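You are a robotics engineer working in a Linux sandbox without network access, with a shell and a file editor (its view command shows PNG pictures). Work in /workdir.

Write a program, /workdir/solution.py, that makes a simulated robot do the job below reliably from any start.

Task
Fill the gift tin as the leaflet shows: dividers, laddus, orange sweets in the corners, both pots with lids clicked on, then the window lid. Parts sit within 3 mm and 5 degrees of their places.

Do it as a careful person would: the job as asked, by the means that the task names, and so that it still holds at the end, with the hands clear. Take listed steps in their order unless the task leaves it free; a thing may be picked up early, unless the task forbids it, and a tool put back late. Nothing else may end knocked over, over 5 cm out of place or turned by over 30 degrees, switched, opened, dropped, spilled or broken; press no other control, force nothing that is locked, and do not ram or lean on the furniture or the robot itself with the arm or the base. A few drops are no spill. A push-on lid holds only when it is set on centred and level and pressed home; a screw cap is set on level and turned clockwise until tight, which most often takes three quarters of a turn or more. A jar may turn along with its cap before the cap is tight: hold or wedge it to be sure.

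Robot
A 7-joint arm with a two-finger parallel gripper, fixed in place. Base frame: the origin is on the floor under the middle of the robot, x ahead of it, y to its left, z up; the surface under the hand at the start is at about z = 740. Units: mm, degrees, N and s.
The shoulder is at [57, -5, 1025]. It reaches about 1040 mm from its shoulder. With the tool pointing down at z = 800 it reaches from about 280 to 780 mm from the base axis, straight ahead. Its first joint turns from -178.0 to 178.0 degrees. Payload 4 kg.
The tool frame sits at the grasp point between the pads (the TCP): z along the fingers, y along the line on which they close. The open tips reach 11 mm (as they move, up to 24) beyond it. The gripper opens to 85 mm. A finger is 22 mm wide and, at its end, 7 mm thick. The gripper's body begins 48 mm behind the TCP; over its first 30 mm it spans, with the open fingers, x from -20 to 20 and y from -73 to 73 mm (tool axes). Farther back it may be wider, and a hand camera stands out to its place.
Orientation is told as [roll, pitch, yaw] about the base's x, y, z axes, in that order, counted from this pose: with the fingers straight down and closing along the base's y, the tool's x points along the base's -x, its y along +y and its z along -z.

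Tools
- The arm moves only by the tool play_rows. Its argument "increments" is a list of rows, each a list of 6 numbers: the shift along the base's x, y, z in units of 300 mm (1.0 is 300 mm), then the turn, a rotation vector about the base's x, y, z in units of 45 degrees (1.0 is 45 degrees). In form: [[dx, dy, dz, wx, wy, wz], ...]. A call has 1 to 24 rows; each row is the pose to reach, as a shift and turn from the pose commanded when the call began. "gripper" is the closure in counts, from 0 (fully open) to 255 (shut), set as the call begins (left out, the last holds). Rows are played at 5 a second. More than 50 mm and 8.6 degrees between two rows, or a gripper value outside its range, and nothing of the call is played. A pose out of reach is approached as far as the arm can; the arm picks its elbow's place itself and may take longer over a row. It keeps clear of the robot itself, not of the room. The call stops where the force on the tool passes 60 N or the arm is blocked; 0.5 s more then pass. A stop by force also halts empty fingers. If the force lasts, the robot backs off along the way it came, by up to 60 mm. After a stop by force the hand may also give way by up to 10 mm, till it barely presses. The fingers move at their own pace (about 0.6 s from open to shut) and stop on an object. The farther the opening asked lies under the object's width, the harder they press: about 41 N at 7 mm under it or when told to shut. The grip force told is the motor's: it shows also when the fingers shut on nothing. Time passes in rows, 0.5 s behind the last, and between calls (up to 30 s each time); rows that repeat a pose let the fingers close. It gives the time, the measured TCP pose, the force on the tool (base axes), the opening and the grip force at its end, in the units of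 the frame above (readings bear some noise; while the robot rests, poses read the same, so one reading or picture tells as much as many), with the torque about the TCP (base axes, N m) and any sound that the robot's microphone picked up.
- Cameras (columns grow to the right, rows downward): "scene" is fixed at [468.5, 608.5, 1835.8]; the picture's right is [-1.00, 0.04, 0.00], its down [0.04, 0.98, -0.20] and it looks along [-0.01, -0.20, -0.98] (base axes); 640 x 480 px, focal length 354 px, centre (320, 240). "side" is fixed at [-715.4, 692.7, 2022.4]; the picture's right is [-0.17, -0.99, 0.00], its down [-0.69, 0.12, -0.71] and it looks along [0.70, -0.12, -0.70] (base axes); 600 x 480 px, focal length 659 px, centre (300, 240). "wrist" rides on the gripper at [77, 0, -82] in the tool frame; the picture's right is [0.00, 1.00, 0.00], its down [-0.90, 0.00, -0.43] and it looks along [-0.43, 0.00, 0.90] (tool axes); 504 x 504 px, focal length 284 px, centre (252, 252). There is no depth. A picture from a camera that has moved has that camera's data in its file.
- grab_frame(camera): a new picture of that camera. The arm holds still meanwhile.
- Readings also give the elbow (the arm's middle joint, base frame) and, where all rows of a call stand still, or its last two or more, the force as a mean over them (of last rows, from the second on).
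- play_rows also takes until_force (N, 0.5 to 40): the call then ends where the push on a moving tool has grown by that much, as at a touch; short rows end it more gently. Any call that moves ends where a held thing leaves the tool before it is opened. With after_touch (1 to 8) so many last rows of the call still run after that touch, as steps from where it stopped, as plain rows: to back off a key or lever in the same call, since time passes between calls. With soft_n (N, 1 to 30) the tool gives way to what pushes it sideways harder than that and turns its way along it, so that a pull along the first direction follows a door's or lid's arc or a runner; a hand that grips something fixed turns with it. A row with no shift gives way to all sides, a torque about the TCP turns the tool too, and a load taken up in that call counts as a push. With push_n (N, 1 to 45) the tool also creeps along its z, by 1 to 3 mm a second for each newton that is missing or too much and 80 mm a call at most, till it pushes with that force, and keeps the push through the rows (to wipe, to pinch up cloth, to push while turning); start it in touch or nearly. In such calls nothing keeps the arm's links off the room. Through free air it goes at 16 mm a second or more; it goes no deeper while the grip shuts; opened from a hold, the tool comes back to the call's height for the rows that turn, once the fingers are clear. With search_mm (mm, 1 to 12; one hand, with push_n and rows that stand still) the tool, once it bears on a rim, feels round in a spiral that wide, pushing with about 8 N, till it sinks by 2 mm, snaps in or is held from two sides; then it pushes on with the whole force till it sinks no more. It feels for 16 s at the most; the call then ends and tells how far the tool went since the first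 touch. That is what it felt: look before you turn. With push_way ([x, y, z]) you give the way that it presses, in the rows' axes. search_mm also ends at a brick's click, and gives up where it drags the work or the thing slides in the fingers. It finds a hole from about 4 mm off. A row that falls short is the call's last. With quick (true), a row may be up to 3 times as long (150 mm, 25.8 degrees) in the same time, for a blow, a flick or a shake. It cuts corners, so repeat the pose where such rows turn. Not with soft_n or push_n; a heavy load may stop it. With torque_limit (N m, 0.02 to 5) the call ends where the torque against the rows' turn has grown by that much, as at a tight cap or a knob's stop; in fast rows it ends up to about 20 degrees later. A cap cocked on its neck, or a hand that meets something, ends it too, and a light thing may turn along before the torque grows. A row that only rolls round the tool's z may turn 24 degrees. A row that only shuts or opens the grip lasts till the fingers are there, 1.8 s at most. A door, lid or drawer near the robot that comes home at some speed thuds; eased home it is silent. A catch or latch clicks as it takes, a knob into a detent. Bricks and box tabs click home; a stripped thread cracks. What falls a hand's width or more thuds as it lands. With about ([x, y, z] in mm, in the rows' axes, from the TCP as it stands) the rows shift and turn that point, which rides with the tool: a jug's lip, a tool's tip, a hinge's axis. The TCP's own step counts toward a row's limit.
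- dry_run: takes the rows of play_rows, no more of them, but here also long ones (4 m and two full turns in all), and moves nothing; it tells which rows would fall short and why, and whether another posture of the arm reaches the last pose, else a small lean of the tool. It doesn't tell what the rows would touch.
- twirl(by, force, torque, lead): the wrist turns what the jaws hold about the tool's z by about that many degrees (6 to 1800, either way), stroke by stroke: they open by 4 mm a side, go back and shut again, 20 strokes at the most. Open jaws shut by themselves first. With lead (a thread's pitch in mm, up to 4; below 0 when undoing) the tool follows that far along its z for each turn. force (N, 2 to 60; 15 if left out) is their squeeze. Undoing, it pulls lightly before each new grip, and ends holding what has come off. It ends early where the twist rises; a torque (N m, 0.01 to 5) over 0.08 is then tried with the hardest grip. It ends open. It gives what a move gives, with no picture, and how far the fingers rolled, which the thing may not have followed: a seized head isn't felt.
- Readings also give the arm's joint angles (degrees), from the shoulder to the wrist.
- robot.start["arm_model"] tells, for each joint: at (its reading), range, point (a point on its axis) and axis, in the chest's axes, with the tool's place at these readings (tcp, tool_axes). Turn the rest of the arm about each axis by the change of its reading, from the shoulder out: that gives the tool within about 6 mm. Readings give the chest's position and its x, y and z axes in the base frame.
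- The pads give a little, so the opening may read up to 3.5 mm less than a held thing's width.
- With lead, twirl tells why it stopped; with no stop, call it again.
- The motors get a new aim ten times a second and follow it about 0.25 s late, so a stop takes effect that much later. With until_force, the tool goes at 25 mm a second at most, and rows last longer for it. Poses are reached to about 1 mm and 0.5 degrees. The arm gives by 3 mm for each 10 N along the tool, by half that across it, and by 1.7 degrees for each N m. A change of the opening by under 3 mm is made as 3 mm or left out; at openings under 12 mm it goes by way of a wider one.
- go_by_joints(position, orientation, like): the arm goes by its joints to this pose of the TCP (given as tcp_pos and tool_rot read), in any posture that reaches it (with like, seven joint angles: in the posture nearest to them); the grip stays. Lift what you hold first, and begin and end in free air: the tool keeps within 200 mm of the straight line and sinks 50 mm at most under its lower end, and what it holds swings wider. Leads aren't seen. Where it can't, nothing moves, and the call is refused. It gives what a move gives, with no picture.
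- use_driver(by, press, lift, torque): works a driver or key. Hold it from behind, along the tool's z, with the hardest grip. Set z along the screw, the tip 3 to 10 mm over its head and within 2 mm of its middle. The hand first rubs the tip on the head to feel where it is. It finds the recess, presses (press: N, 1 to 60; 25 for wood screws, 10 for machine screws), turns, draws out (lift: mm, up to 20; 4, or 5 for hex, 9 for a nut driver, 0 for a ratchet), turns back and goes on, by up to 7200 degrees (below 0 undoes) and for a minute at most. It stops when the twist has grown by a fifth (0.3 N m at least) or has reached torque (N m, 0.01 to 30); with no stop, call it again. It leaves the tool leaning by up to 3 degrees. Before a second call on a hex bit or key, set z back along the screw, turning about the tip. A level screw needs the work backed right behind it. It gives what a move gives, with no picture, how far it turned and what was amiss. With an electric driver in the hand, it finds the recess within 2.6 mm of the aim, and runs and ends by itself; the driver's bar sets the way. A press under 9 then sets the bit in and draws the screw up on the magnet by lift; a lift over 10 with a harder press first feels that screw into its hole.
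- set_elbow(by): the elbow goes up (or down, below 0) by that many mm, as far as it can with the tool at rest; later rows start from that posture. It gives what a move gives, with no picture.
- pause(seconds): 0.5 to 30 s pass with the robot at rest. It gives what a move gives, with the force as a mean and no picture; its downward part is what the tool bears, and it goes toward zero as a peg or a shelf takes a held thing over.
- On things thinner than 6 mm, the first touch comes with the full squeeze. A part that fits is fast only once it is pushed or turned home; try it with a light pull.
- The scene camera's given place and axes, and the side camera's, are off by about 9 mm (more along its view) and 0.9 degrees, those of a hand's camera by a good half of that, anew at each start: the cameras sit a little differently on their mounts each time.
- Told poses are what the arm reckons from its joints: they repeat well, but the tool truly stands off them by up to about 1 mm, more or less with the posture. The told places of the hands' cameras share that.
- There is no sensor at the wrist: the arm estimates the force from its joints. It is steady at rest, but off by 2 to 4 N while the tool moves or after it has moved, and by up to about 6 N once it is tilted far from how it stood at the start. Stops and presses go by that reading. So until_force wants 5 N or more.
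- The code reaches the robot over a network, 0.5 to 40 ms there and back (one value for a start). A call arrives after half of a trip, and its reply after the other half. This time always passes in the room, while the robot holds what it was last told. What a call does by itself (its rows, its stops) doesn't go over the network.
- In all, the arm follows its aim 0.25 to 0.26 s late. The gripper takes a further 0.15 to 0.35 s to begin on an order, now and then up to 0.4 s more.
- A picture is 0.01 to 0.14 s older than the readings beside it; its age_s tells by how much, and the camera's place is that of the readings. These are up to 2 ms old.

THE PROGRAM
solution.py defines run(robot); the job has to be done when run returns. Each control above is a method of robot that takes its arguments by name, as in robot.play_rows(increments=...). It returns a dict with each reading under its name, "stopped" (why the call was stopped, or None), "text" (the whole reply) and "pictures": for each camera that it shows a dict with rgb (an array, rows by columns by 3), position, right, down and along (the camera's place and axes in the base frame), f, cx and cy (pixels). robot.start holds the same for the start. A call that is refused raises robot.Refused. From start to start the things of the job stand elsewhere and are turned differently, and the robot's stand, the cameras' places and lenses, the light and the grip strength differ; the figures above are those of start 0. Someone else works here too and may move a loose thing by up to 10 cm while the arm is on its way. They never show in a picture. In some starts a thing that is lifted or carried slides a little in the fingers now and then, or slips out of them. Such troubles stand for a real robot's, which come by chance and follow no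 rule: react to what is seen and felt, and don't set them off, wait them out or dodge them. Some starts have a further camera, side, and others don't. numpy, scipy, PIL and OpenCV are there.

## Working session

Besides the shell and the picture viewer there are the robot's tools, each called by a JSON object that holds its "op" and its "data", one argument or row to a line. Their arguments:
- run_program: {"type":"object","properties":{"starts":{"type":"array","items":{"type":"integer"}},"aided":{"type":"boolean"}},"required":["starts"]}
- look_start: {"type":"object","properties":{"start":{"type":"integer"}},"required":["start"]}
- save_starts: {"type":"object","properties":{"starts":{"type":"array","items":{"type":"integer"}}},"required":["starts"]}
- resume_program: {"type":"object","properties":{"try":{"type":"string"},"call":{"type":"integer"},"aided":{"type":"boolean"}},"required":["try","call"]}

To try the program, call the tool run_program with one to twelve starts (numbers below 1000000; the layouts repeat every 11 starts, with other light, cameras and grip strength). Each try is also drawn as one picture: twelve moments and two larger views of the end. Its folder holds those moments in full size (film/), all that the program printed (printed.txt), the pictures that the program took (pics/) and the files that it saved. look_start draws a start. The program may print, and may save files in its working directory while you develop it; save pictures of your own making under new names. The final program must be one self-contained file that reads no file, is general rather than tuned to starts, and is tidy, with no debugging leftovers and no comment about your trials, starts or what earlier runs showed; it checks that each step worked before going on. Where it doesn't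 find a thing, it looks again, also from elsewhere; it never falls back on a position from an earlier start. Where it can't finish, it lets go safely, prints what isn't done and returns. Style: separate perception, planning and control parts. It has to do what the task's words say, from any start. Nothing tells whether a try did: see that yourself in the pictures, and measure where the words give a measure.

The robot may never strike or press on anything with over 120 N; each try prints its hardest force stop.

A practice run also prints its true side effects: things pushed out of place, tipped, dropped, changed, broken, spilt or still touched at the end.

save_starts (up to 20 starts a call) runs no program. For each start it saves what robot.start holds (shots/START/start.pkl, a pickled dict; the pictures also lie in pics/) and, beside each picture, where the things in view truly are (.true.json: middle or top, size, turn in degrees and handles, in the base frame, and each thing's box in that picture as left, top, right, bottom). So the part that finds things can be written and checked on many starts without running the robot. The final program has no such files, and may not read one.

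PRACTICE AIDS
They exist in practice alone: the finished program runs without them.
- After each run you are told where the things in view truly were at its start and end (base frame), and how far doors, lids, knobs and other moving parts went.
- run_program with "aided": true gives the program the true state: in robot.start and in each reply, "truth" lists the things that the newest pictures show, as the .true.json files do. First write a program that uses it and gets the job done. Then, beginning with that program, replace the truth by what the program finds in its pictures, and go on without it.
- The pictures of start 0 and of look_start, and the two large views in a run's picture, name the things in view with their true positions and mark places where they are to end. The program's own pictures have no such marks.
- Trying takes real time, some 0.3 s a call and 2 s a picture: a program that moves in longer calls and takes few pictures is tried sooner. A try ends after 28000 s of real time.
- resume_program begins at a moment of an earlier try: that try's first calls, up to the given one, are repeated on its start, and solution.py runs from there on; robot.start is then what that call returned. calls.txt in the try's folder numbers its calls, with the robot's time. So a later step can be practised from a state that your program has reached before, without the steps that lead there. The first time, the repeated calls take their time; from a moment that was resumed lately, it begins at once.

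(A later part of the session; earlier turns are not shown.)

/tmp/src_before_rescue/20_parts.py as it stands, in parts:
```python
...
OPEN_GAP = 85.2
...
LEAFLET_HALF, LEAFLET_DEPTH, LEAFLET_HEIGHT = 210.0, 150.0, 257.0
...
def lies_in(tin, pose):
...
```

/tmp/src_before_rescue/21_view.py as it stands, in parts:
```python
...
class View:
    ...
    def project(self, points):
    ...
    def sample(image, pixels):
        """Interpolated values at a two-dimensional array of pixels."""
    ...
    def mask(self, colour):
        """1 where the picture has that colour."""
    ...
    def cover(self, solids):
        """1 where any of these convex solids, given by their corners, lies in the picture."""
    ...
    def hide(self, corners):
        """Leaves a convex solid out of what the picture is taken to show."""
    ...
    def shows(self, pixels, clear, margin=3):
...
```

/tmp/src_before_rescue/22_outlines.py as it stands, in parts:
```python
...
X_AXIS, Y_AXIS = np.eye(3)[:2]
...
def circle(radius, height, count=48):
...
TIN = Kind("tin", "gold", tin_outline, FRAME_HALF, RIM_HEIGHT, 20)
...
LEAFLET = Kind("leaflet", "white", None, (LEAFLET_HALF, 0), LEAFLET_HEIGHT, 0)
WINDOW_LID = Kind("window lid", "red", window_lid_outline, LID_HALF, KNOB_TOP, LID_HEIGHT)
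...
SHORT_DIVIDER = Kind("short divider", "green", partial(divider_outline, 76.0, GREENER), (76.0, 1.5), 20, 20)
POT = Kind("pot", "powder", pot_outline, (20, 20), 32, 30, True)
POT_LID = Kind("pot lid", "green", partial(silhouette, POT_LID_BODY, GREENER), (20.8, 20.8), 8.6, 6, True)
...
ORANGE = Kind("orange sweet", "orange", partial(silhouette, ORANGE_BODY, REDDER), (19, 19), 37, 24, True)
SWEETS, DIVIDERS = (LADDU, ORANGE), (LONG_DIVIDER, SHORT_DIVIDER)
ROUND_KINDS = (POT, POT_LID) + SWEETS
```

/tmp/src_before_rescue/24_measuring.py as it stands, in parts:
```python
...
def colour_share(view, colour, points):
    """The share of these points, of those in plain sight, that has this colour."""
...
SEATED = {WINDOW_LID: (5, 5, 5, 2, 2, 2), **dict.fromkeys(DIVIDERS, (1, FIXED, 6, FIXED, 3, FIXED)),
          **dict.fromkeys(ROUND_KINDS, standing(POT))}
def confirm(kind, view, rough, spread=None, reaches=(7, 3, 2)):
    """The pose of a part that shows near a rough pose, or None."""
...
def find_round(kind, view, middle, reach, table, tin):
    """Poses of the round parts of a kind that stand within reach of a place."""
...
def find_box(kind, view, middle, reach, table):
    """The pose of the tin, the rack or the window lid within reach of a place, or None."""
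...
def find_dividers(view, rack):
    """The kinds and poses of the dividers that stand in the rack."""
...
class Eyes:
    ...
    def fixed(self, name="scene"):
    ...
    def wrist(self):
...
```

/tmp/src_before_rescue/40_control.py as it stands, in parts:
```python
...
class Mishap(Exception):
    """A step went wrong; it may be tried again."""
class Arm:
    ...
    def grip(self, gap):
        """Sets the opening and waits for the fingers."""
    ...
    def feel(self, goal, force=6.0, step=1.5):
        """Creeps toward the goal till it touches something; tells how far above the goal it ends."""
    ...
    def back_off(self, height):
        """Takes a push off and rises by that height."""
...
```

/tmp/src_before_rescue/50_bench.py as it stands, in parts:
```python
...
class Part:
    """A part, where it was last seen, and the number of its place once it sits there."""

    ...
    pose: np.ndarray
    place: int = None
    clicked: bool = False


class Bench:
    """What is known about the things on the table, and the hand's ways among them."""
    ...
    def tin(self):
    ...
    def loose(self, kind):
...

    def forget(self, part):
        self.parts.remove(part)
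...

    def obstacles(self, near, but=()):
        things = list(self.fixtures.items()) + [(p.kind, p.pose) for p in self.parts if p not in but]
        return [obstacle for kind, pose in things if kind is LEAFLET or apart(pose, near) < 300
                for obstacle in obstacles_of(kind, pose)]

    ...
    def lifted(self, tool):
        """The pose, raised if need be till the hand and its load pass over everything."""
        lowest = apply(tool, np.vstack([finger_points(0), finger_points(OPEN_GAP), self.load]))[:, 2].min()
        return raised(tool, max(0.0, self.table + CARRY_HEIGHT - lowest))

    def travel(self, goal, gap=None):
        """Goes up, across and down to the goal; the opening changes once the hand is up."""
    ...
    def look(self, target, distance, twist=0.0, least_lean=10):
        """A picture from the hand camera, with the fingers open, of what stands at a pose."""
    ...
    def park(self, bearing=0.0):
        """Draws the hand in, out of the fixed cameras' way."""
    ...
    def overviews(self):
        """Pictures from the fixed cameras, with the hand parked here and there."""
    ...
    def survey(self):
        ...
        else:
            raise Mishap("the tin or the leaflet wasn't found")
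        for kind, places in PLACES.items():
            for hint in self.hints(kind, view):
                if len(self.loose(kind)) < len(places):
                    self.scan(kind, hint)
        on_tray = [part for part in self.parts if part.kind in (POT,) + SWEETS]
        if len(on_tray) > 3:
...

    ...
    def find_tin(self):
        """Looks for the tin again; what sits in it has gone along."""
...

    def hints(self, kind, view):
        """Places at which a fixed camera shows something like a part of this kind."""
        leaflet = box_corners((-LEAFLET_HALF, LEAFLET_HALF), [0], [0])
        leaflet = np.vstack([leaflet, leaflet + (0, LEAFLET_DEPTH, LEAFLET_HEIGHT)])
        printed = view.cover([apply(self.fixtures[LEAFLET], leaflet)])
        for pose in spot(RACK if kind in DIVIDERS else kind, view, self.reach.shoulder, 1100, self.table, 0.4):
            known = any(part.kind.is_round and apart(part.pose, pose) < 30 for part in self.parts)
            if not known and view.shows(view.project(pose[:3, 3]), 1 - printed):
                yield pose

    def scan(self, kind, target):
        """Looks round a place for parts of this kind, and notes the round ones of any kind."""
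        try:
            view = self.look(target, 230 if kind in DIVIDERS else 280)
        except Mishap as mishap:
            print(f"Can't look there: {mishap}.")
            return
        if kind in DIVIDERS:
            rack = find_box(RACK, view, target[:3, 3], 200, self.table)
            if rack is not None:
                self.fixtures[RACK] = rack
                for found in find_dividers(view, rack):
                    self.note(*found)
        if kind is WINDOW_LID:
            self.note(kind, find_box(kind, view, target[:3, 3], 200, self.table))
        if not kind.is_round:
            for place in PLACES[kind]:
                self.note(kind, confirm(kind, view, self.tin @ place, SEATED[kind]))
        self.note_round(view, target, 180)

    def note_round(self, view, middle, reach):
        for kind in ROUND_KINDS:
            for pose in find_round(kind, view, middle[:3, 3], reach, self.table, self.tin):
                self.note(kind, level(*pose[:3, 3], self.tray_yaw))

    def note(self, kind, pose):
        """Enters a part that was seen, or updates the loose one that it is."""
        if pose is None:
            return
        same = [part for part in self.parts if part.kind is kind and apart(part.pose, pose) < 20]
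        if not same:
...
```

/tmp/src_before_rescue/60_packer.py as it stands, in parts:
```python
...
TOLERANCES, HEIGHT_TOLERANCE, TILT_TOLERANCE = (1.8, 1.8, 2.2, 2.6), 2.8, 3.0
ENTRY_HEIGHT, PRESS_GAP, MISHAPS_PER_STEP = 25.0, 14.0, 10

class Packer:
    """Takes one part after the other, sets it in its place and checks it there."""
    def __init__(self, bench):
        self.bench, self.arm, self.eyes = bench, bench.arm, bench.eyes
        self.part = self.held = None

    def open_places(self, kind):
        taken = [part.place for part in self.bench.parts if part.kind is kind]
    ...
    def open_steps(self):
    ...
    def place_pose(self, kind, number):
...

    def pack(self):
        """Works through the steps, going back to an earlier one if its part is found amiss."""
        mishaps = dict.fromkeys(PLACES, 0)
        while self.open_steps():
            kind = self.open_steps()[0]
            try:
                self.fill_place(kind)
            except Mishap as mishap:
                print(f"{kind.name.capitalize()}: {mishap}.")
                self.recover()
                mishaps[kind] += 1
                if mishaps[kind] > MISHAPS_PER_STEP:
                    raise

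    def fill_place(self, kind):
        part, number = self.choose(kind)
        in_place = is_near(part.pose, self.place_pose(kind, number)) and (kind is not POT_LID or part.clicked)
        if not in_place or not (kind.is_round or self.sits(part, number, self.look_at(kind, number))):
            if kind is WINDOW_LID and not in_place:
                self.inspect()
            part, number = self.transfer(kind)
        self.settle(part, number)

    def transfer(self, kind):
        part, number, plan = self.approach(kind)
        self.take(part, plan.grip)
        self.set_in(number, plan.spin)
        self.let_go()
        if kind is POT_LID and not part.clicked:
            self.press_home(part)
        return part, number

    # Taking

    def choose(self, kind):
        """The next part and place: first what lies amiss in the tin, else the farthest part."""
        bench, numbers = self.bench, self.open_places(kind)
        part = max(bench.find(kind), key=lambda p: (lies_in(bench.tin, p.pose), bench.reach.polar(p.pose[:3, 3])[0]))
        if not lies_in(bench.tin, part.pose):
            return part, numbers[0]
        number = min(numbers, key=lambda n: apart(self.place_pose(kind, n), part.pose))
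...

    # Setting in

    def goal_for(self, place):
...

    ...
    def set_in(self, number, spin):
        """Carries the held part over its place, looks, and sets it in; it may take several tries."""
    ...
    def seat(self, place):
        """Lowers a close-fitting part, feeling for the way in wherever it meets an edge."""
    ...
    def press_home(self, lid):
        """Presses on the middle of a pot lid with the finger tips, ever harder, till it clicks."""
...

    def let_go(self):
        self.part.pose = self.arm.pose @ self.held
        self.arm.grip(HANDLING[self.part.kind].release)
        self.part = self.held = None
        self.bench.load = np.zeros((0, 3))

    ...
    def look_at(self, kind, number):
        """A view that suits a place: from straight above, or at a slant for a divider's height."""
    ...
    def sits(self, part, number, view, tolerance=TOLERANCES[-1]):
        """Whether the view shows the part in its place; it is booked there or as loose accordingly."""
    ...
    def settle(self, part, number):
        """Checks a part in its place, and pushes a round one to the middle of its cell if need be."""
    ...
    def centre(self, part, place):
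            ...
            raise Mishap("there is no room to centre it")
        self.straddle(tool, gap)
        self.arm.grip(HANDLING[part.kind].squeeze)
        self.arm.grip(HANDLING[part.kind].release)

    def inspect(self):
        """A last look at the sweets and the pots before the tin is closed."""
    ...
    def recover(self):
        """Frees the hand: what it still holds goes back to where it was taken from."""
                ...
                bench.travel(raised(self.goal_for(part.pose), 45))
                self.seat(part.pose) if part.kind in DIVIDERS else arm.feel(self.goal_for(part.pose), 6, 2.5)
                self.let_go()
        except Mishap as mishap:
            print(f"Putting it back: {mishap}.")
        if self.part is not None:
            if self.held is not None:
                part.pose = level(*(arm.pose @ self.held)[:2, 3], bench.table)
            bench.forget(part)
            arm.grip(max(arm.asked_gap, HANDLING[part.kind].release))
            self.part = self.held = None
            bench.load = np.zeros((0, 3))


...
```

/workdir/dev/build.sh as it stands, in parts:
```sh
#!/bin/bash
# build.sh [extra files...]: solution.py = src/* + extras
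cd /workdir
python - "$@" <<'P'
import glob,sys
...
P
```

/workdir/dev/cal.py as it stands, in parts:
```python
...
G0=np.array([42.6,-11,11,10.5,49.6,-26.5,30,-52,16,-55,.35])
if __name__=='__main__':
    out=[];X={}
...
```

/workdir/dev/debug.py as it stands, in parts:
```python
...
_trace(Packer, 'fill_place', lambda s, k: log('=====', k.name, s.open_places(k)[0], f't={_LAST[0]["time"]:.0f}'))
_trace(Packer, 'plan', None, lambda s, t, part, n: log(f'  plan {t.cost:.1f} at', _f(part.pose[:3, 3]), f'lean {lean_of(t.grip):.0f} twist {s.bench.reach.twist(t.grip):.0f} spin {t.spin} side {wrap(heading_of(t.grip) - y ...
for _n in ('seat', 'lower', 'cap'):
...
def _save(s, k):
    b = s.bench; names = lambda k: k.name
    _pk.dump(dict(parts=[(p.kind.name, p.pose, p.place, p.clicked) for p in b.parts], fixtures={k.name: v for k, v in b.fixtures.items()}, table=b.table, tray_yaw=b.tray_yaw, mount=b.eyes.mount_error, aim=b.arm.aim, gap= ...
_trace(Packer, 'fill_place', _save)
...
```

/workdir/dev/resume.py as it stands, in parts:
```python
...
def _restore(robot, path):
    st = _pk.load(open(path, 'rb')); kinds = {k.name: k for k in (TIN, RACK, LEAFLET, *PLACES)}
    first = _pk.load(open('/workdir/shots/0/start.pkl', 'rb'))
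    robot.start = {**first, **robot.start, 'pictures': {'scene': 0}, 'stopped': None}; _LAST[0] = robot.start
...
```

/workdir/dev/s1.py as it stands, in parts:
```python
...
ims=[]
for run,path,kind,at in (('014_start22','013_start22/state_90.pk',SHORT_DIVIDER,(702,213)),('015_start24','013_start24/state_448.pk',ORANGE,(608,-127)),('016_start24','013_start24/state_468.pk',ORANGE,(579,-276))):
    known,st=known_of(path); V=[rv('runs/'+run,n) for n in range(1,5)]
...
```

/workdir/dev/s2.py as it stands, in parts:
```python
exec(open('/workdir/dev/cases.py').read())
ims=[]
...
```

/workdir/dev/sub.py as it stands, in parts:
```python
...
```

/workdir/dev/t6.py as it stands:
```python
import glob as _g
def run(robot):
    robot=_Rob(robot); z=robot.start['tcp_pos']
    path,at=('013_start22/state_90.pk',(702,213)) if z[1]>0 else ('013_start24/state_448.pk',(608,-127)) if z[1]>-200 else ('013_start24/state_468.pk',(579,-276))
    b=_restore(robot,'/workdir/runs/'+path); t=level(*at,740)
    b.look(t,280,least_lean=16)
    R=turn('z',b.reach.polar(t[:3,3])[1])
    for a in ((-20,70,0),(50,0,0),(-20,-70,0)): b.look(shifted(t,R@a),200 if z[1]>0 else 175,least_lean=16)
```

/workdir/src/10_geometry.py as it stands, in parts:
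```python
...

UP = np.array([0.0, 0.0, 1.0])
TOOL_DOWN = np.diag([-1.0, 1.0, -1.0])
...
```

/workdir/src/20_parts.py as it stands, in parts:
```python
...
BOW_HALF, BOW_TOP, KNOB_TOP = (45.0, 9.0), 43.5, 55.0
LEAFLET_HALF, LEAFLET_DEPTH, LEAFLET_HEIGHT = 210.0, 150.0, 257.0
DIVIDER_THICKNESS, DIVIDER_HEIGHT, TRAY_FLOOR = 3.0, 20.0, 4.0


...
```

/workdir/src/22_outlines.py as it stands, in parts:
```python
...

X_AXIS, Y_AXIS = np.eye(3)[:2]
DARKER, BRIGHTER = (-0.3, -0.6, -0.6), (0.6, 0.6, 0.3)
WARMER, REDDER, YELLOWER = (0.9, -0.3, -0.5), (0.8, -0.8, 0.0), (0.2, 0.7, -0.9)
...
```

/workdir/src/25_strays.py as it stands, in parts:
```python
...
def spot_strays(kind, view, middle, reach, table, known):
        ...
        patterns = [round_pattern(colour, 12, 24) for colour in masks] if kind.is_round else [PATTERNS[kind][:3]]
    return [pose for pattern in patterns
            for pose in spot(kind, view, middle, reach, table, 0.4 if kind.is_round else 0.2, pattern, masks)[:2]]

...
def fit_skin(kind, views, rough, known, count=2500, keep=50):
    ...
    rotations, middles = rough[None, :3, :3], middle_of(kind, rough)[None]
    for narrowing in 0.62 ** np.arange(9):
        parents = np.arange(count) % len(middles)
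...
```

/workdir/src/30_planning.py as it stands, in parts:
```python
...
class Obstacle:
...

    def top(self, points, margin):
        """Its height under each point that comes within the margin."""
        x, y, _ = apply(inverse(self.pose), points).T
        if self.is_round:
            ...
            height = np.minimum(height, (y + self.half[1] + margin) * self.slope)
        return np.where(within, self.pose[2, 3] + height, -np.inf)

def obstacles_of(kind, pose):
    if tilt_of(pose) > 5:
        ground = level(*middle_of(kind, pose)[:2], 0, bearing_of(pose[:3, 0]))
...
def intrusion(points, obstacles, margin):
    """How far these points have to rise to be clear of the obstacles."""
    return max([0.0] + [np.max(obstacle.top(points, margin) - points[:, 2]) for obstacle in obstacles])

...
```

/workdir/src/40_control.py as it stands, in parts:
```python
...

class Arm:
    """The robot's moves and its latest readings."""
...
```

```bash
cd /workdir && python - <<'E'
exec(open('dev/sub.py').read())
sub('30','''    def top(self, points, margin):
        """Its height under each point that comes within the margin."""
        x, y, _ = apply(inverse(self.pose), points).T''','''    def depth(self, points, margin):
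        """How far the deepest of the points that come within the margin lies under its top."""
        x, y, z = apply(inverse(self.pose), points).T''')
sub('30','''        return np.where(within, self.pose[2, 3] + height, -np.inf)''','''        return np.max(height - z, where=within, initial=0.0)''')
sub('30','''    return max([0.0] + [np.max(obstacle.top(points, margin) - points[:, 2]) for obstacle in obstacles])''','''    return max((obstacle.depth(points, margin) for obstacle in obstacles), default=0.0)''')
sub('30','    if tilt_of(pose) > 5:','    if tilt_of(pose) > 5 and kind is not WINDOW_LID:')
sub('20','LEAFLET_HALF, LEAFLET_DEPTH, LEAFLET_HEIGHT = 210.0, 150.0, 257.0\n','''LEAFLET_HALF, LEAFLET_DEPTH, LEAFLET_HEIGHT = 210.0, 150.0, 257.0
LEAFLET_FACE = box_corners((-LEAFLET_HALF, LEAFLET_HALF), (0, 1), [0]) @ [X_AXIS, (0, LEAFLET_DEPTH, LEAFLET_HEIGHT), UP]
''')
sub('22','X_AXIS, Y_AXIS = np.eye(3)[:2]\n','')
sub('10','UP = np.array([0.0, 0.0, 1.0])','X_AXIS, Y_AXIS, UP = np.eye(3)')
sub('25','''    return [pose for pattern in patterns
            for pose in spot(kind, view, middle, reach, table, 0.4 if kind.is_round else 0.2, pattern, masks)[:2]]''','''    return [pose for pattern in patterns
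            for pose in spot(kind, view, middle, reach, table, 0.4 if kind.is_round else 0.2, pattern, masks)[:3]]''')
sub('40','''class Arm:''','''class DeadEnd(Exception):
    """The job can't be finished."""


class Arm:''')
# ---- bench
sub('50','''    place: int = None
    clicked: bool = False
''','''    place: int = None
    clicked: bool = False
    tumbled: bool = False
    put_off: int = 0
''')
sub('50','''    def forget(self, part):''','''    def lacks(self, kind):
        return sum(part.kind is kind for part in self.parts) < len(PLACES[kind])

    def known(self):
        return [(part.kind, part.pose) for part in self.parts]

    def forget(self, part):''')
sub('50','''        return [obstacle for kind, pose in things if kind is LEAFLET or apart(pose, near) < 300
                for obstacle in obstacles_of(kind, pose)]''','''        obstacles = [obstacle for kind, pose in things if kind is LEAFLET or apart(pose, near) < 300
                     for obstacle in obstacles_of(kind, pose)]
        return obstacles + [Obstacle(level(*near[:2, 3], self.table), (900, 900), 0)]''')
sub('50','np.vstack([finger_points(0), finger_points(OPEN_GAP), self.load])','np.vstack([finger_points(0), hand_points(OPEN_GAP), self.load])')
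t=open('src/50_bench.py').read()
t=t.replace('''            raise Mishap("the tin or the leaflet wasn't found")
        for kind, places in PLACES.items():
            for hint in self.hints(kind, view):
                if len(self.loose(kind)) < len(places):
                    self.scan(kind, hint)
''','''            raise DeadEnd("the tin or the leaflet wasn't found")
        for kind in PLACES:
            for hint in self.hints(kind, view):
                if self.lacks(kind):
                    self.parts += [Part(*found) for found in self.scan(kind, hint)[1]]
''')
a=t.index('    def hints(self, kind, view):')
t=t[:a]+'''    def hints(self, kind, view):
        """Places at which a fixed camera shows something like an upright part of this kind."""
        printed = view.cover([apply(self.fixtures[LEAFLET], LEAFLET_FACE)])
        for pose in spot(RACK if kind in DIVIDERS else kind, view, self.reach.shoulder, 1100, self.table, 0.4):
            known = any(part.kind.is_round and apart(part.pose, pose) < 30 for part in self.parts)
            if not known and view.shows(view.project(pose[:3, 3]), 1 - printed):
                yield pose

    def strays(self, kind, view, middle, reach):
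        view.hide(apply(self.fixtures[LEAFLET], LEAFLET_FACE))
        return spot_strays(kind, view, middle, reach, self.table, self.known())

    def scan(self, kind, target):
        """Looks round a place. Gives the view, and the upright parts in it that weren't known."""
        try:
            view = self.look(target, 230 if kind in DIVIDERS else 280)
        except Mishap as mishap:
            print(f"Can't look there: {mishap}.")
            return None, []
        found = []
        if kind in DIVIDERS:
            rack = find_box(RACK, view, target[:3, 3], 200, self.table)
            if rack is not None:
                self.fixtures[RACK] = rack
                found += find_dividers(view, rack)
        if kind is WINDOW_LID:
            found.append((kind, find_box(kind, view, target[:3, 3], 200, self.table)))
        if not kind.is_round:
            found += [(kind, confirm(kind, view, self.tin @ place, SEATED[kind])) for place in PLACES[kind]]
        return view, self.update(found + self.round_parts(view, target, 180))

    def round_parts(self, view, middle, reach):
        return [(kind, level(*pose[:3, 3], self.tray_yaw)) for kind in ROUND_KINDS
                for pose in find_round(kind, view, middle[:3, 3], reach, self.table, self.tin)]

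    def update(self, found):
        """Updates the loose parts that are among these kinds and poses; gives back the rest."""
        new = []
        for kind, pose in (entry for entry in found if entry[1] is not None):
            same = [part for part in self.parts if part.kind is kind and apart(part.pose, pose) < 20]
            if same and same[0].place is None and not same[0].tumbled:
                same[0].pose = pose
            if not same and not any(other is kind and apart(pose, at) < 20 for other, at in new):
                new.append((kind, pose))
        return new

    def examine(self, kind, rough):
        """Looks from three sides at what may be a stray part, and enters it if it is one."""
        distance = 175 if kind.is_round else 210 if kind in DIVIDERS else 280
        middle = level(*middle_of(kind, rough)[:2], rough[2, 3] if tilt_of(rough) < 5 else self.table)
        outward = turn("z", self.reach.polar(middle[:3, 3])[1])
        try:
            views = [self.look(shifted(middle, outward @ aside), distance, least_lean=16)
                     for aside in ((-20, 70, 0), (50, 0, 0), (-20, -70, 0))]
        except Mishap as mishap:
            print(f"Can't look there: {mishap}.")
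            return
        found = measure_stray(kind, views, rough, self.known())
        if found is not None:
            self.parts.append(Part(kind, found[0], tumbled=found[1]))

    def search(self, kind, target):
        """Looks round a place for parts that have been moved or have fallen."""
        view, new = self.scan(kind, target)
        if view is None:
            return
        for other, pose in new:
            self.examine(other, pose)
        for pose in self.strays(kind, view, target[:3, 3], 180):
            if self.lacks(kind):
                self.examine(kind, pose)

    def places_to_search(self, kind):
        """What the fixed cameras hint at, then the whole table."""
        for view in self.overviews():
            yield from itertools.islice(self.hints(kind, view), 3)
            yield from self.strays(kind, view, self.reach.shoulder, 1100)
        top, bearing = self.eyes.fixed(), self.reach.polar(self.tin[:3, 3])[1]
        for radius, aside in itertools.product((620, 860, 400), (0, 22, 44, 66, -22, -44, -66)):
            point = self.reach.point(radius, bearing + aside, self.table)
            if top.shows(top.project(point), top.clear):
                yield frame(point)

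    def find(self, kind):
        """The loose parts of this kind, after a look wherever something has gone astray."""
        if self.tin_in_doubt:
            self.find_tin()
        while self.missed_at:
            self.search(kind, self.missed_at.pop())
        targets = self.places_to_search(kind)
        while not self.loose(kind):
            target = next(targets, None)
            if target is None:
                raise DeadEnd(f"no {kind.name} was found")
            self.search(kind, target)
        return self.loose(kind)

    def bare_rest(self, kind, grip):
        """A pose on a bare patch of the table in which to set down what this grip takes."""
        self.park()
        view = self.eyes.fixed()
        footprint = np.vstack([hull_of(kind)[::7] + aside for aside in circle(35, 0, 8)])
        for rest in table_rests(self.reach, kind, grip, self.table):
            ground = apply(rest, footprint) * (1, 1, 0) + UP * self.table
            if colour_share(view, "table", ground, hidden=0.0) > 0.98:
                if rise_to_clear(grip.tool_at(rest), [OPEN_GAP], self.obstacles(rest)[:-1], 15) == 0:
                    return rest
        raise Mishap("there is no room to set it down")
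'''
open('src/50_bench.py','w').write(t)
E
grep -n "colour_share(" src/* | wc -l
```

```text
6
```

```bash
cd /workdir && python - <<'E'
exec(open('dev/sub.py').read())
sub('50','''        obstacles = [obstacle for kind, pose in things if kind is LEAFLET or apart(pose, near) < 300
                     for obstacle in obstacles_of(kind, pose)]
        return obstacles + [Obstacle(level(*near[:2, 3], self.table), (900, 900), 0)]''','''        return [obstacle for kind, pose in things if kind is LEAFLET or apart(pose, near) < 300
                for obstacle in obstacles_of(kind, pose)]''')
t=open('src/50_bench.py').read()
a=t.index('    def bare_rest(')
t=t[:a]+'''    def bare_rest(self, kind, grip):
        """A pose on a bare patch of the table in which to set down what this grip takes."""
        footprint = np.vstack([hull_of(kind)[::7] + aside for aside in circle(35, 0, 8)])
        rests = table_rests(self.reach, kind, grip, self.table)
        for view in self.overviews():
            for rest in rests:
                ground = view.project(apply(rest, footprint) * (1, 1, 0) + UP * self.table)
                if (view.sample(view.mask("table"), ground[None]).mean() > 0.98
                        and rise_to_clear(grip.tool_at(rest), [OPEN_GAP], self.obstacles(rest), 15) == 0):
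                    return rest
        raise Mishap("there is no room to set it down")
'''
open('src/50_bench.py','w').write(t)

t=open('src/60_packer.py').read()
a=t.index('    def pack(self):'); b=t.index('    # Setting in')
t=t[:a]+'''    def pack(self):
        """Works through the steps, going back to an earlier one if its part is found amiss."""
        tries = {kind: len(places) + SPARE_TRIES for kind, places in PLACES.items()}
        while self.open_steps():
            kind = self.open_steps()[0]
            tries[kind] -= 1
            if tries[kind] < 0:
                raise DeadEnd(f"a {kind.name} keeps going wrong")
            try:
                self.fill_place(kind)
                self.setbacks = 0
            except Mishap as mishap:
                print(f"{kind.name.capitalize()}: {mishap}.")
                self.setbacks += 1
                self.recover()

    def fill_place(self, kind):
        """Brings a part into one of the open places, or a tumbled one a stage nearer to it."""
        part, number = self.choose(kind)
        if part.tumbled or self.setbacks % 4 == 3:
            self.rescue(part, number)
            return
        in_place = is_near(part.pose, self.place_pose(kind, number)) and (kind is not POT_LID or part.clicked)
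        if not in_place or not (kind.is_round or self.sits(part, number, self.look_at(kind, number))):
            if kind is WINDOW_LID and not in_place:
                self.inspect()
            self.transfer(part, number, self.approach(part, number))
        self.settle(part, number)

    def transfer(self, part, number, grip):
        self.take(part, grip)
        self.set_in(number, grip.spin)
        self.let_go()
        if part.kind is POT_LID and not part.clicked:
            self.press_home(part)

    # Taking

    def choose(self, kind):
        """The next part and place: first what has tumbled or lies amiss in the tin, else the farthest part."""
        bench, numbers = self.bench, self.open_places(kind)
        part = max(bench.find(kind), key=lambda p: (-p.put_off, p.tumbled, lies_in(bench.tin, p.pose),
                                                    bench.reach.polar(p.pose[:3, 3])[0]))
        if part.tumbled or not lies_in(bench.tin, part.pose):
            return part, numbers[0]
        number = min(numbers, key=lambda n: apart(self.place_pose(kind, n), part.pose))
        place_yaw = yaw_of(self.place_pose(kind, number))
        turned = 0 if kind.is_round else wrap(yaw_of(part.pose) - place_yaw, 180)
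        part.pose = level(*part.pose[:3, 3], place_yaw + turned)
        return part, number

    def around(self, pose, part):
        """What the fingers have to keep clear of near a pose, when they handle this part."""
        own = [p for p in self.bench.parts if p is part and p.kind is not WINDOW_LID
               or p.kind is POT and part.kind is POT_LID and apart(p.pose, pose) < 15]
        return self.bench.obstacles(pose, own) + [Obstacle(level(*pose[:2, 3], self.bench.table), (900, 900), 0)]

    def plan(self, part, number, grips):
        place = self.place_pose(part.kind, number)
        around_place = [] if part.kind is WINDOW_LID else self.around(place, part)
        around_part = self.around(grips[0].thing, part) if grips else []
        return plan_transfer(self.bench.reach, part.kind, grips, place, around_part, around_place)

    def standing_grip(self, part, number):
        grip = self.plan(part, number, standing_grips(part.kind, part.pose))
        if grip is None:
            part.tumbled = True
            raise Mishap("it can't be taken as it stands")
        return grip

    def approach(self, part, number):
        """Hovers over an upright part, measures it there and gives the grip for it."""
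        bench = self.bench
        bench.travel(raised(self.standing_grip(part, number).tool, HOVER), OPEN_GAP)
        view = self.eyes.wrist()
        pose = confirm(part.kind, view, part.pose)
        bench.update(bench.round_parts(view, part.pose, 120))
        if pose is None:
            bench.forget(part)
            raise Mishap("it isn't where it was seen")
        part.pose = pose
        return self.standing_grip(part, number)

    def holds(self):
        handling = self.grip.handling
        return handling.squeeze + 1.5 < self.arm.gap < handling.width + 8

    def straddle(self, tool, gap, spare=0.0):
        """Lowers the open fingers to a pose, or till they touch at most spare mm above it."""
        if np.abs(offset(self.arm.aim, tool)).max() > 25:
            self.bench.travel(backed(tool, 45), gap)
        self.arm.feel(tool, 7, 3)
        if np.abs(offset(tool, self.arm.pose)).max() > spare + 2.5:
            raise Mishap("the fingers met something on the way down")
        if self.arm.stopped:
            self.arm.back_off(1)

    def take(self, part, grip):
        """Shuts the fingers on a part. Beside a tumbled one they go as deep as they can."""
        arm, kind = self.arm, part.kind
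        self.part, self.grip = part, grip
        spare = grip.rise if part.tumbled and kind is not WINDOW_LID else 0.0
        self.straddle(raised(grip.tool, grip.rise - spare), grip.handling.approach, spare)
        arm.grip(grip.handling.squeeze)
        if not self.holds():
            raise Mishap("the fingers didn't get it")
        part.pose, part.tumbled = grip.thing, tilt_of(grip.thing) > 1
        self.held = inverse(arm.pose) @ grip.thing
        self.held[1, 3] -= middle_of(kind, self.held)[1]
        self.bench.load = apply(self.held, hull_of(kind)[::7])

    # Rescuing

    def rescue(self, part, number):
        """Takes a part however it lies, and sets it down in a way that is better to take."""
        bench, kind = self.bench, part.kind
        if part.put_off and bench.parts_moved_since(part):
            pass
        part.tumbled = True
        if kind in DIVIDERS:
            grip = self.plan(part, number, shunning(face_grips(kind, part.pose), self.tried))
            if grip is not None:
                self.tried.append(grip.tool)
                self.transfer(part, number, grip)
                self.settle(part, number)
                return
        grips = (edge_grips if kind in DIVIDERS else round_grips if kind.is_round else standing_grips)(kind, part.pose)
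        around = [replace(obstacle, half=(obstacle.half[0] - 4,) * 2) if obstacle.is_round else obstacle
                  for obstacle in self.around(part.pose, part)]
        grip = plan_lift(bench.reach, shunning(grips, self.tried), around)
        if grip is None:
            part.put_off += 1
            raise Mishap("there is no room to take it")
        self.tried.append(grip.tool)
        rest = self.corner_rest(part, number, grip) if kind in DIVIDERS else bench.bare_rest(kind, grip)
        if kind.is_round and grip.handling.approach < HANDLING[kind].approach:
            self.part, wide = part, HANDLING[kind].approach
            rise = max(rise_to_clear(grip.tool, (wide, grip.handling.width), around), grip.rise)
            self.pinch(kind, raised(grip.tool, rise), wide, grip.handling.approach)
        self.take(part, grip)
        self.set_down(rest)
        bench.parts.remove(part)
        bench.examine(kind, part.pose)
        if bench.lacks(kind):
            bench.missed_at.append(rest)

    def corner_rest(self, part, number, grip):
        """The pose across a corner of the tin from which a flat divider is best taken on."""
        kind, reach, options = part.kind, self.bench.reach, []
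        for rest in corner_rests(kind, self.bench.tin, np.sign(grip.thing[2, 1])):
            tool = grip.tool_at(rest)
            if reach.allows(tool, raised(tool, HOVER), most_twist=RESCUE_TWIST):
                onward = self.plan(part, number, face_grips(kind, rest))
                options += [(onward.cost + reach.stretch(tool) / 50, rest)] if onward else []
        if not options:
            raise Mishap("there is no room to set it down")
        return min(options, key=lambda option: option[0])[1]

    def set_down(self, rest):
        goal = self.goal_for(rest)
        self.bench.travel(raised(goal, 25))
        self.arm.feel(raised(goal, -8), 6, 2.5)
        self.arm.back_off(0.5)
        self.let_go(max(self.grip.handling.approach, HANDLING[self.part.kind].approach))

'''+t[b:]
t=t.replace('''        if part.put_off and bench.parts_moved_since(part):
            pass
''','')
t=t.replace('''ENTRY_HEIGHT, PRESS_GAP, MISHAPS_PER_STEP = 25.0, 14.0, 10''','''ENTRY_HEIGHT, PRESS_GAP, SPARE_TRIES = 25.0, 14.0, 16''')
t=t.replace('''        self.part = self.held = None

    def open_places''','''        self.part = self.grip = self.held = None
        self.setbacks, self.tried = 0, []

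    def open_places''')
t=t.replace('''    def let_go(self):
        self.part.pose = self.arm.pose @ self.held
        self.arm.grip(HANDLING[self.part.kind].release)
''','''    def let_go(self, gap=None):
        self.part.pose = self.arm.pose @ self.held
        self.part.tumbled = tilt_of(self.part.pose) > 5
        self.arm.grip(gap or self.grip.handling.release)
''')
t=t.replace('''        self.straddle(tool, gap)
        self.arm.grip(HANDLING[part.kind].squeeze)
        self.arm.grip(HANDLING[part.kind].release)
''','''        self.pinch(part.kind, tool, gap, HANDLING[part.kind].release)

    def pinch(self, kind, tool, first_gap, last_gap):
        """Shuts the fingers on a round part and opens them again, which leaves it midway between them."""
        self.straddle(tool, first_gap)
        self.arm.grip(HANDLING[kind].squeeze)
        self.arm.grip(last_gap)
''')
t=t.replace('''                self.seat(part.pose) if part.kind in DIVIDERS else arm.feel(self.goal_for(part.pose), 6, 2.5)
                self.let_go()
''','''                if part.kind in DIVIDERS and not part.tumbled:
                    self.seat(part.pose)
                else:
                    arm.feel(self.goal_for(part.pose), 6, 2.5)
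''')
t=t.replace('''        if self.part is not None:
            if self.held is not None:
                part.pose = level(*(arm.pose @ self.held)[:2, 3], bench.table)
            bench.forget(part)
            arm.grip(max(arm.asked_gap, HANDLING[part.kind].release))
            self.part = self.held = None
            bench.load = np.zeros((0, 3))
''','''        if self.held is not None:
            part.pose = level(*(arm.pose @ self.held)[:2, 3], bench.table)
        bench.forget(part)
        arm.grip(max(arm.asked_gap, arm.gap + 8))
        self.part = self.held = None
        bench.load = np.zeros((0, 3))
''')
t=t.replace('''    except Mishap as mishap:
        print(f"Giving up: {mishap}. Not done:"''','''    except (Mishap, DeadEnd) as reason:
        print(f"Giving up: {reason}. Not done:"''')
open('src/60_packer.py','w').write(t)
E
grep -n "MISHAPS\|\.note(\|note_round\|\.top(" src/* dev/*.py | head
```

```text
dev/t5.py:5:MISHAPS_PER_STEP=3
```

```bash
cd /workdir && python - <<'E'
exec(open('dev/sub.py').read())
sub('60','''        bench, kind = self.bench, part.kind
        part.tumbled = True
''','''        bench, kind = self.bench, part.kind
        if part.put_off:
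            bench.forget(part)
            return
        part.tumbled = True
''')
sub('60','''            self.part, wide = part, HANDLING[kind].approach
''','''            self.part, self.grip, wide = part, grip, HANDLING[kind].approach
''')
sub('60','arm.grip(max(arm.asked_gap, arm.gap + 8))','arm.grip(max(arm.asked_gap, self.grip.handling.release))')
sub('50','''rough[2, 3] if tilt_of(rough) < 5 else self.table)''','''self.table)''')
f='dev/debug.py'
sub(f,'''_trace(Packer, 'plan', None, lambda s, t, part, n: log(f'  plan {t.cost:.1f} at', _f(part.pose[:3, 3]), f'lean {lean_of(t.grip):.0f} twist {s.bench.reach.twist(t.grip):.0f} spin {t.spin} side {wrap(heading_of(t.grip) - yaw_of(part.pose)):.0f} stretch {s.bench.reach.stretch(t.grip):.0f}'))''',
'''_trace(Packer, 'take', lambda s, part, t: log(f'  take {part.kind.name} cost {t.cost:.1f} at', _f(middle_of(part.kind, part.pose)), f'tilt {tilt_of(part.pose):.0f} lean {lean_of(t.tool):.0f} roll {roll_of(t.tool):.0f} twist {s.bench.reach.twist(t.tool):.0f} rise {t.rise:.1f} gap {t.handling.approach:.0f} spin {t.spin} stretch {s.bench.reach.stretch(t.tool):.0f} in hand', _f(middle_of(part.kind, inverse(t.tool) @ part.pose))))
_trace(Packer, 'set_down', lambda s, rest: log('  set_down', _f(rest[:3, 3]), f'tilt {tilt_of(rest):.0f} lean {lean_of(s.goal_for(rest)):.0f} twist {s.bench.reach.twist(s.goal_for(rest)):.0f}'))
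_trace(Packer, 'rescue', lambda s, part, n: log('  rescue', part.kind.name, part.put_off))
_trace(Bench, 'search', lambda s, k, t: log('  search', k.name, _f(t[:3, 3], 0)))
_ms0 = measure_stray
def measure_stray(kind, views, rough, known):
    r = _ms0(kind, views, rough, known); _pk.dump(dict(kind=kind.name, views=[v.n for v in views], rough=rough, known=[(k.name, p) for k, p in known], result=r), open(f'stray_{views[0].n:03d}.pk', 'wb'))
    if r is None: log(f'  examine {kind.name} v{views[0].n} at', _f(rough[:3, 3], 0), 'none'); return r
    m = middle_of(kind, r[0]); log(f'  examine {kind.name} v{views[0].n}', _f(m), f'tilt {tilt_of(r[0]):.0f} x {bearing_of(r[0][:3, 0]):.0f} up {bearing_of(r[0][:3, 2]):.0f} tumbled {r[1]} TRUTH', _truth_near(m))
    for v in views: _OVER.setdefault(v.n, []).append((v.project(apply(r[0], hull_of(kind)[::2])),))
    return r''')
sub(f,"p.place, p.clicked) for p in b.parts],","p.place, p.clicked, p.tumbled, p.put_off) for p in b.parts], missed=b.missed_at,")
open('dev/t6.py','w').write('''def run(robot):
    robot=_Rob(robot); z=robot.start['tcp_pos']
    path,at,kind=('013_start22/state_90.pk',(702,213),SHORT_DIVIDER) if z[1]>0 else ('013_start24/state_448.pk',(608,-127),ORANGE) if z[1]>-200 else ('013_start24/state_468.pk',(579,-276),ORANGE)
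    b=_restore(robot,'/workdir/runs/'+path); b.missed_at=[level(*at,740)]; p=Packer(b)
    n=len(p.open_places(kind))
    try:
        for _ in range(5):
            try: p.fill_place(kind); p.setbacks=0
            except Mishap as m: print(m); p.setbacks+=1; p.recover()
            if len(p.open_places(kind))<n: break
    finally: _pk.dump(_OVER, open('over.pk', 'wb'))
''')
E
grep -h "gap" runs/013_start23/log.txt | tail -32 | grep -o "gap [0-9./]*" | uniq | tr '\n' ' '; dev/build.sh dev/debug.py dev/resume.py dev/t6.py
cat > dev/s3.py <<'E'
exec(open('/workdir/dev/cases.py').read())
import time
KN={k.name:k for k in (TIN,RACK,LEAFLET,*PLACES)}
def bench_of(path):
    st=pickle.load(open('/workdir/runs/'+path,'rb')); b=Bench.__new__(Bench)
    b.reach=Reach(pickle.load(open('/workdir/shots/0/start.pkl','rb'))); b.table=st['table']; b.fixtures={KN[k]:v for k,v in st['fixtures'].items()}
    b.parts=[Part(KN[p[0]],*p[1:]) for p in st['parts']]; b.arm=b.eyes=None; b.missed_at=[]; return b
def show(b,g):
    if g is None: print('None'); return
    print(f'cost {g.cost:.1f} lean {lean_of(g.tool):.0f} roll {roll_of(g.tool):.0f} twist {b.reach.twist(g.tool):.0f} rise {g.rise:.1f} gap {g.handling.approach} spin {g.spin} stretch {b.reach.stretch(g.tool):.0f}',g.tool[:3,3])
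if __name__=='__main__' and len(sys.argv)>1:
  for run,path,kind,at in (('014_start22','013_start22/state_90.pk',SHORT_DIVIDER,(702,213)),('015_start24','013_start24/state_448.pk',ORANGE,(608,-127)),('016_start24','013_start24/state_468.pk',ORANGE,(579,-276))):
    b=bench_of(path); p=Packer(b); V=[rv('runs/'+run,n) for n in range(1,5)]
    r=spot_strays(kind,V[0],np.array(at),180,b.table,b.known())[0]
    pose,tum=measure_stray(kind,V[1:],r,b.known()); part=Part(kind,pose,tumbled=tum); b.parts.append(part); print(run,middle_of(kind,pose),tum)
    t=time.time()
    if kind in DIVIDERS:
        show(b,p.plan(part,0,face_grips(kind,pose))); g=plan_lift(b.reach,edge_grips(kind,pose),p.around(pose,part)); show(b,g)
        g=g or edge_grips(kind,pose)[0]
        rest=p.corner_rest(part,0,g); print(rest); show(b,p.plan(part,0,face_grips(kind,rest)))
    else:
        around=[replace(o,half=(o.half[0]-4,)*2) if o.is_round else o for o in p.around(pose,part)]
        g=plan_lift(b.reach,round_grips(kind,pose),around); show(b,g); print(time.time()-t)
        R=table_rests(b.reach,kind,g,b.table); print(len(R),R[0][:3,3],tilt_of(R[0]),lean_of(g.tool_at(R[0])))
    print(time.time()-t)
E
python dev/s3.py go
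```

```text
gap 36.8/28 gap 41.3/41 gap 85.1/85 gap 44.8/44 gap 30.1/28 gap 41.3/41 gap 85.1/85 gap 50.4/50 gap 49.9/50 gap 25.9/0 gap 42.4/42 gap 85.1/85 014_start22 [697.49 221.11 760.25] True
None
None
[[  0.     0.    -1.   434.66]
 [  1.     0.     0.   453.16]
 [  0.    -1.     0.   774.38]
 [  0.     0.     0.     1.  ]]
cost 23.4 lean 0 roll -60 twist 40 rise 0.0 gap 32.0 spin 180 stretch 428 [405.82 413.22 790.98]
0.741652250289917
015_start24 [ 609.93 -127.98  794.55] True
cost 3.7 lean 0 roll -0 twist 163 rise 0.0 gap 52 spin 0.0 stretch 573 [ 609.93 -127.98  812.16]
0.06574273109436035
4998 [ 832.84 -164.25  741.9 ] 6.359158635089959 47.76362035197967
0.6555311679840088
016_start24 [ 578.75 -276.07  771.57] True
cost 18.3 lean 0 roll -0 twist -152 rise 4.5 gap 40.0 spin 0.0 stretch 591 [ 578.75 -274.57  789.18]
0.46109437942504883
4743 [ 810.61 -399.05  743.26] 12.865366310336139 70.00000000000001
1.0476510524749756
```

```bash
cd /workdir && python - <<'E'
exec(open('dev/sub.py').read())
sub('dev/t6.py','range(5)','range(9)'); sub('dev/t6.py','n=len(p.open_places(kind))','n=1 if kind in DIVIDERS else len(p.open_places(kind))')
E
dev/build.sh dev/debug.py dev/resume.py dev/t6.py; head -c 600 runs/014_start22/calls.txt | head -3; ls runs/013_start22/state*
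```

```text
1 5.3 s play_rows
2 6.9 s play_rows
3 6.9 s grab_frame
runs/013_start22/state_100.pk
runs/013_start22/state_117.pk
runs/013_start22/state_32.pk
runs/013_start22/state_57.pk
runs/013_start22/state_82.pk
runs/013_start22/state_90.pk
```

{"op": "resume_program", "data": {
  "try": "013_start22",
  "call": 90,
  "aided": true
}}

```text
start 22: the program ran to its end; ended at 280 s after 77 calls; force stops 0; side effects: none; picture: runs/017_start22/film.png
truly, at the start (base frame, mm): long divider middle [643.0, 304.0, 762.0], turned 33.0 degrees; long divider middle [658.0, 282.0, 762.0], turned 33.0 degrees; short divider middle [673.0, 259.0, 762.0], turned 33.0 degrees; short divider middle [687.0, 236.0, 762.0], turned 33.0 degrees; short divider middle [702.0, 214.0, 762.0], turned 33.0 degrees; rava laddu middle [134.0, 655.0, 762.0], turned -42.0 degrees; rava laddu middle [184.0, 609.0, 762.0], turned -42.0 degrees; rava laddu middle [233.0, 564.0, 762.0], turned -42.0 degrees; rava laddu middle [283.0, 519.0, 762.0], turned -42.0 degrees; rava laddu middle [180.0, 705.0, 762.0], turned -42.0 degrees; rava laddu middle [230.0, 660.0, 762.0], turned -42.0 degrees; kesari sweet middle [279.0, 614.0, 762.0], turned -42.0 degrees; kesari sweet middle [328.0, 569.0, 762.0], turned -42.0 degrees; kesari sweet middle [226.0, 755.0, 762.0], turned -42.0 degrees; kesari sweet middle [276.0, 710.0, 762.0], turned -42.0 degrees; nut powder pot middle [325.0, 664.0, 760.0], turned -42.0 degrees
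truly, at the end (base frame, mm): long divider middle [537.0, 468.0, 760.0], turned 135.0 degrees; long divider middle [501.0, 432.0, 760.0], turned 135.0 degrees; short divider middle [675.0, 261.0, 762.0], turned 33.0 degrees; short divider middle [688.0, 236.0, 762.0], turned 33.0 degrees; short divider middle [698.0, 221.0, 760.0], turned 33.0 degrees; rava laddu middle [134.0, 655.0, 762.0], turned -42.0 degrees; rava laddu middle [184.0, 609.0, 762.0], turned -42.0 degrees; rava laddu middle [233.0, 564.0, 762.0], turned -42.0 degrees; rava laddu middle [283.0, 519.0, 762.0], turned -42.0 degrees; rava laddu middle [180.0, 705.0, 762.0], turned -42.0 degrees; rava laddu middle [230.0, 660.0, 762.0], turned -42.0 degrees; kesari sweet middle [279.0, 614.0, 762.0], turned -42.0 degrees; kesari sweet middle [328.0, 569.0, 762.0], turned -42.0 degrees; kesari sweet middle [226.0, 755.0, 762.0], turned -42.0 degrees; kesari sweet middle [276.0, 710.0, 762.0], turned -42.0 degrees; nut powder pot middle [325.0, 664.0, 760.0], turned -42.0 degrees
#12 v4 there is no room to take it
#12 v4 it can't be taken as it stands
#14 v4 the fingers met something on the way down
#30 v8 the fingers met something on the way down
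#44 v12 it can't be taken as it stands
#46 v12 the fingers met something on the way down
#61 v16 it can't be taken as it stands
#63 v16 the fingers met something on the way down
#77 v20 it can't be taken as it stands
```

{"op": "resume_program", "data": {
  "try": "013_start24",
  "call": 468,
  "aided": true
}}

```text
start 24: the program ran to its end; ended at 1229 s after 205 calls; force stops 0; side effects: none; picture: runs/018_start24/film.png
truly, at the start (base frame, mm): long divider middle [575.0, -389.0, 762.0], turned -1.0 degrees; long divider middle [575.0, -416.0, 762.0], turned -1.0 degrees; short divider middle [574.0, -443.0, 762.0], turned -1.0 degrees; short divider middle [574.0, -470.0, 762.0], turned -1.0 degrees; short divider middle [573.0, -497.0, 762.0], turned -1.0 degrees; rava laddu middle [590.0, 222.0, 762.0], turned -102.0 degrees; rava laddu middle [576.0, 157.0, 762.0], turned -102.0 degrees; rava laddu middle [562.0, 91.0, 762.0], turned -102.0 degrees; rava laddu middle [548.0, 26.0, 762.0], turned -102.0 degrees; rava laddu middle [656.0, 208.0, 762.0], turned -102.0 degrees; rava laddu middle [642.0, 143.0, 762.0], turned -102.0 degrees; kesari sweet middle [628.0, 77.0, 762.0], turned -102.0 degrees; kesari sweet middle [614.0, 12.0, 762.0], turned -102.0 degrees; kesari sweet middle [723.0, 194.0, 762.0], turned -102.0 degrees; kesari sweet middle [709.0, 129.0, 762.0], turned -102.0 degrees; nut powder pot middle [695.0, 63.0, 760.0], turned -102.0 degrees
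truly, at the end (base frame, mm): long divider middle [662.0, -201.0, 760.0], turned -90.0 degrees; long divider middle [610.0, -201.0, 760.0], turned -90.0 degrees; short divider middle [636.0, -252.0, 760.0], turned 0.0 degrees; short divider middle [636.0, -151.0, 760.0], turned 0.0 degrees; short divider middle [636.0, -201.0, 760.0], turned 0.0 degrees; rava laddu middle [585.0, -224.0, 768.0], turned -90.0 degrees; rava laddu middle [687.0, -227.0, 768.0], turned -90.0 degrees; rava laddu middle [637.0, -130.0, 768.0], turned -84.0 degrees; rava laddu middle [635.0, -278.0, 768.0], turned -83.0 degrees; rava laddu middle [585.0, -176.0, 768.0], turned -91.0 degrees; rava laddu middle [687.0, -175.0, 768.0], turned -87.0 degrees; kesari sweet middle [529.0, -701.0, 759.0], turned 103.0 degrees; kesari sweet middle [614.0, 12.0, 762.0], turned -102.0 degrees; kesari sweet middle [582.0, -123.0, 768.0], turned -91.0 degrees; kesari sweet middle [687.0, -124.0, 768.0], turned -90.0 degrees; nut powder pot middle [636.0, -175.0, 766.0], turned -98.0 degrees
#108 v21 stopped in row 5: the held thing left the tool; the commanded pose is now the measured one
```

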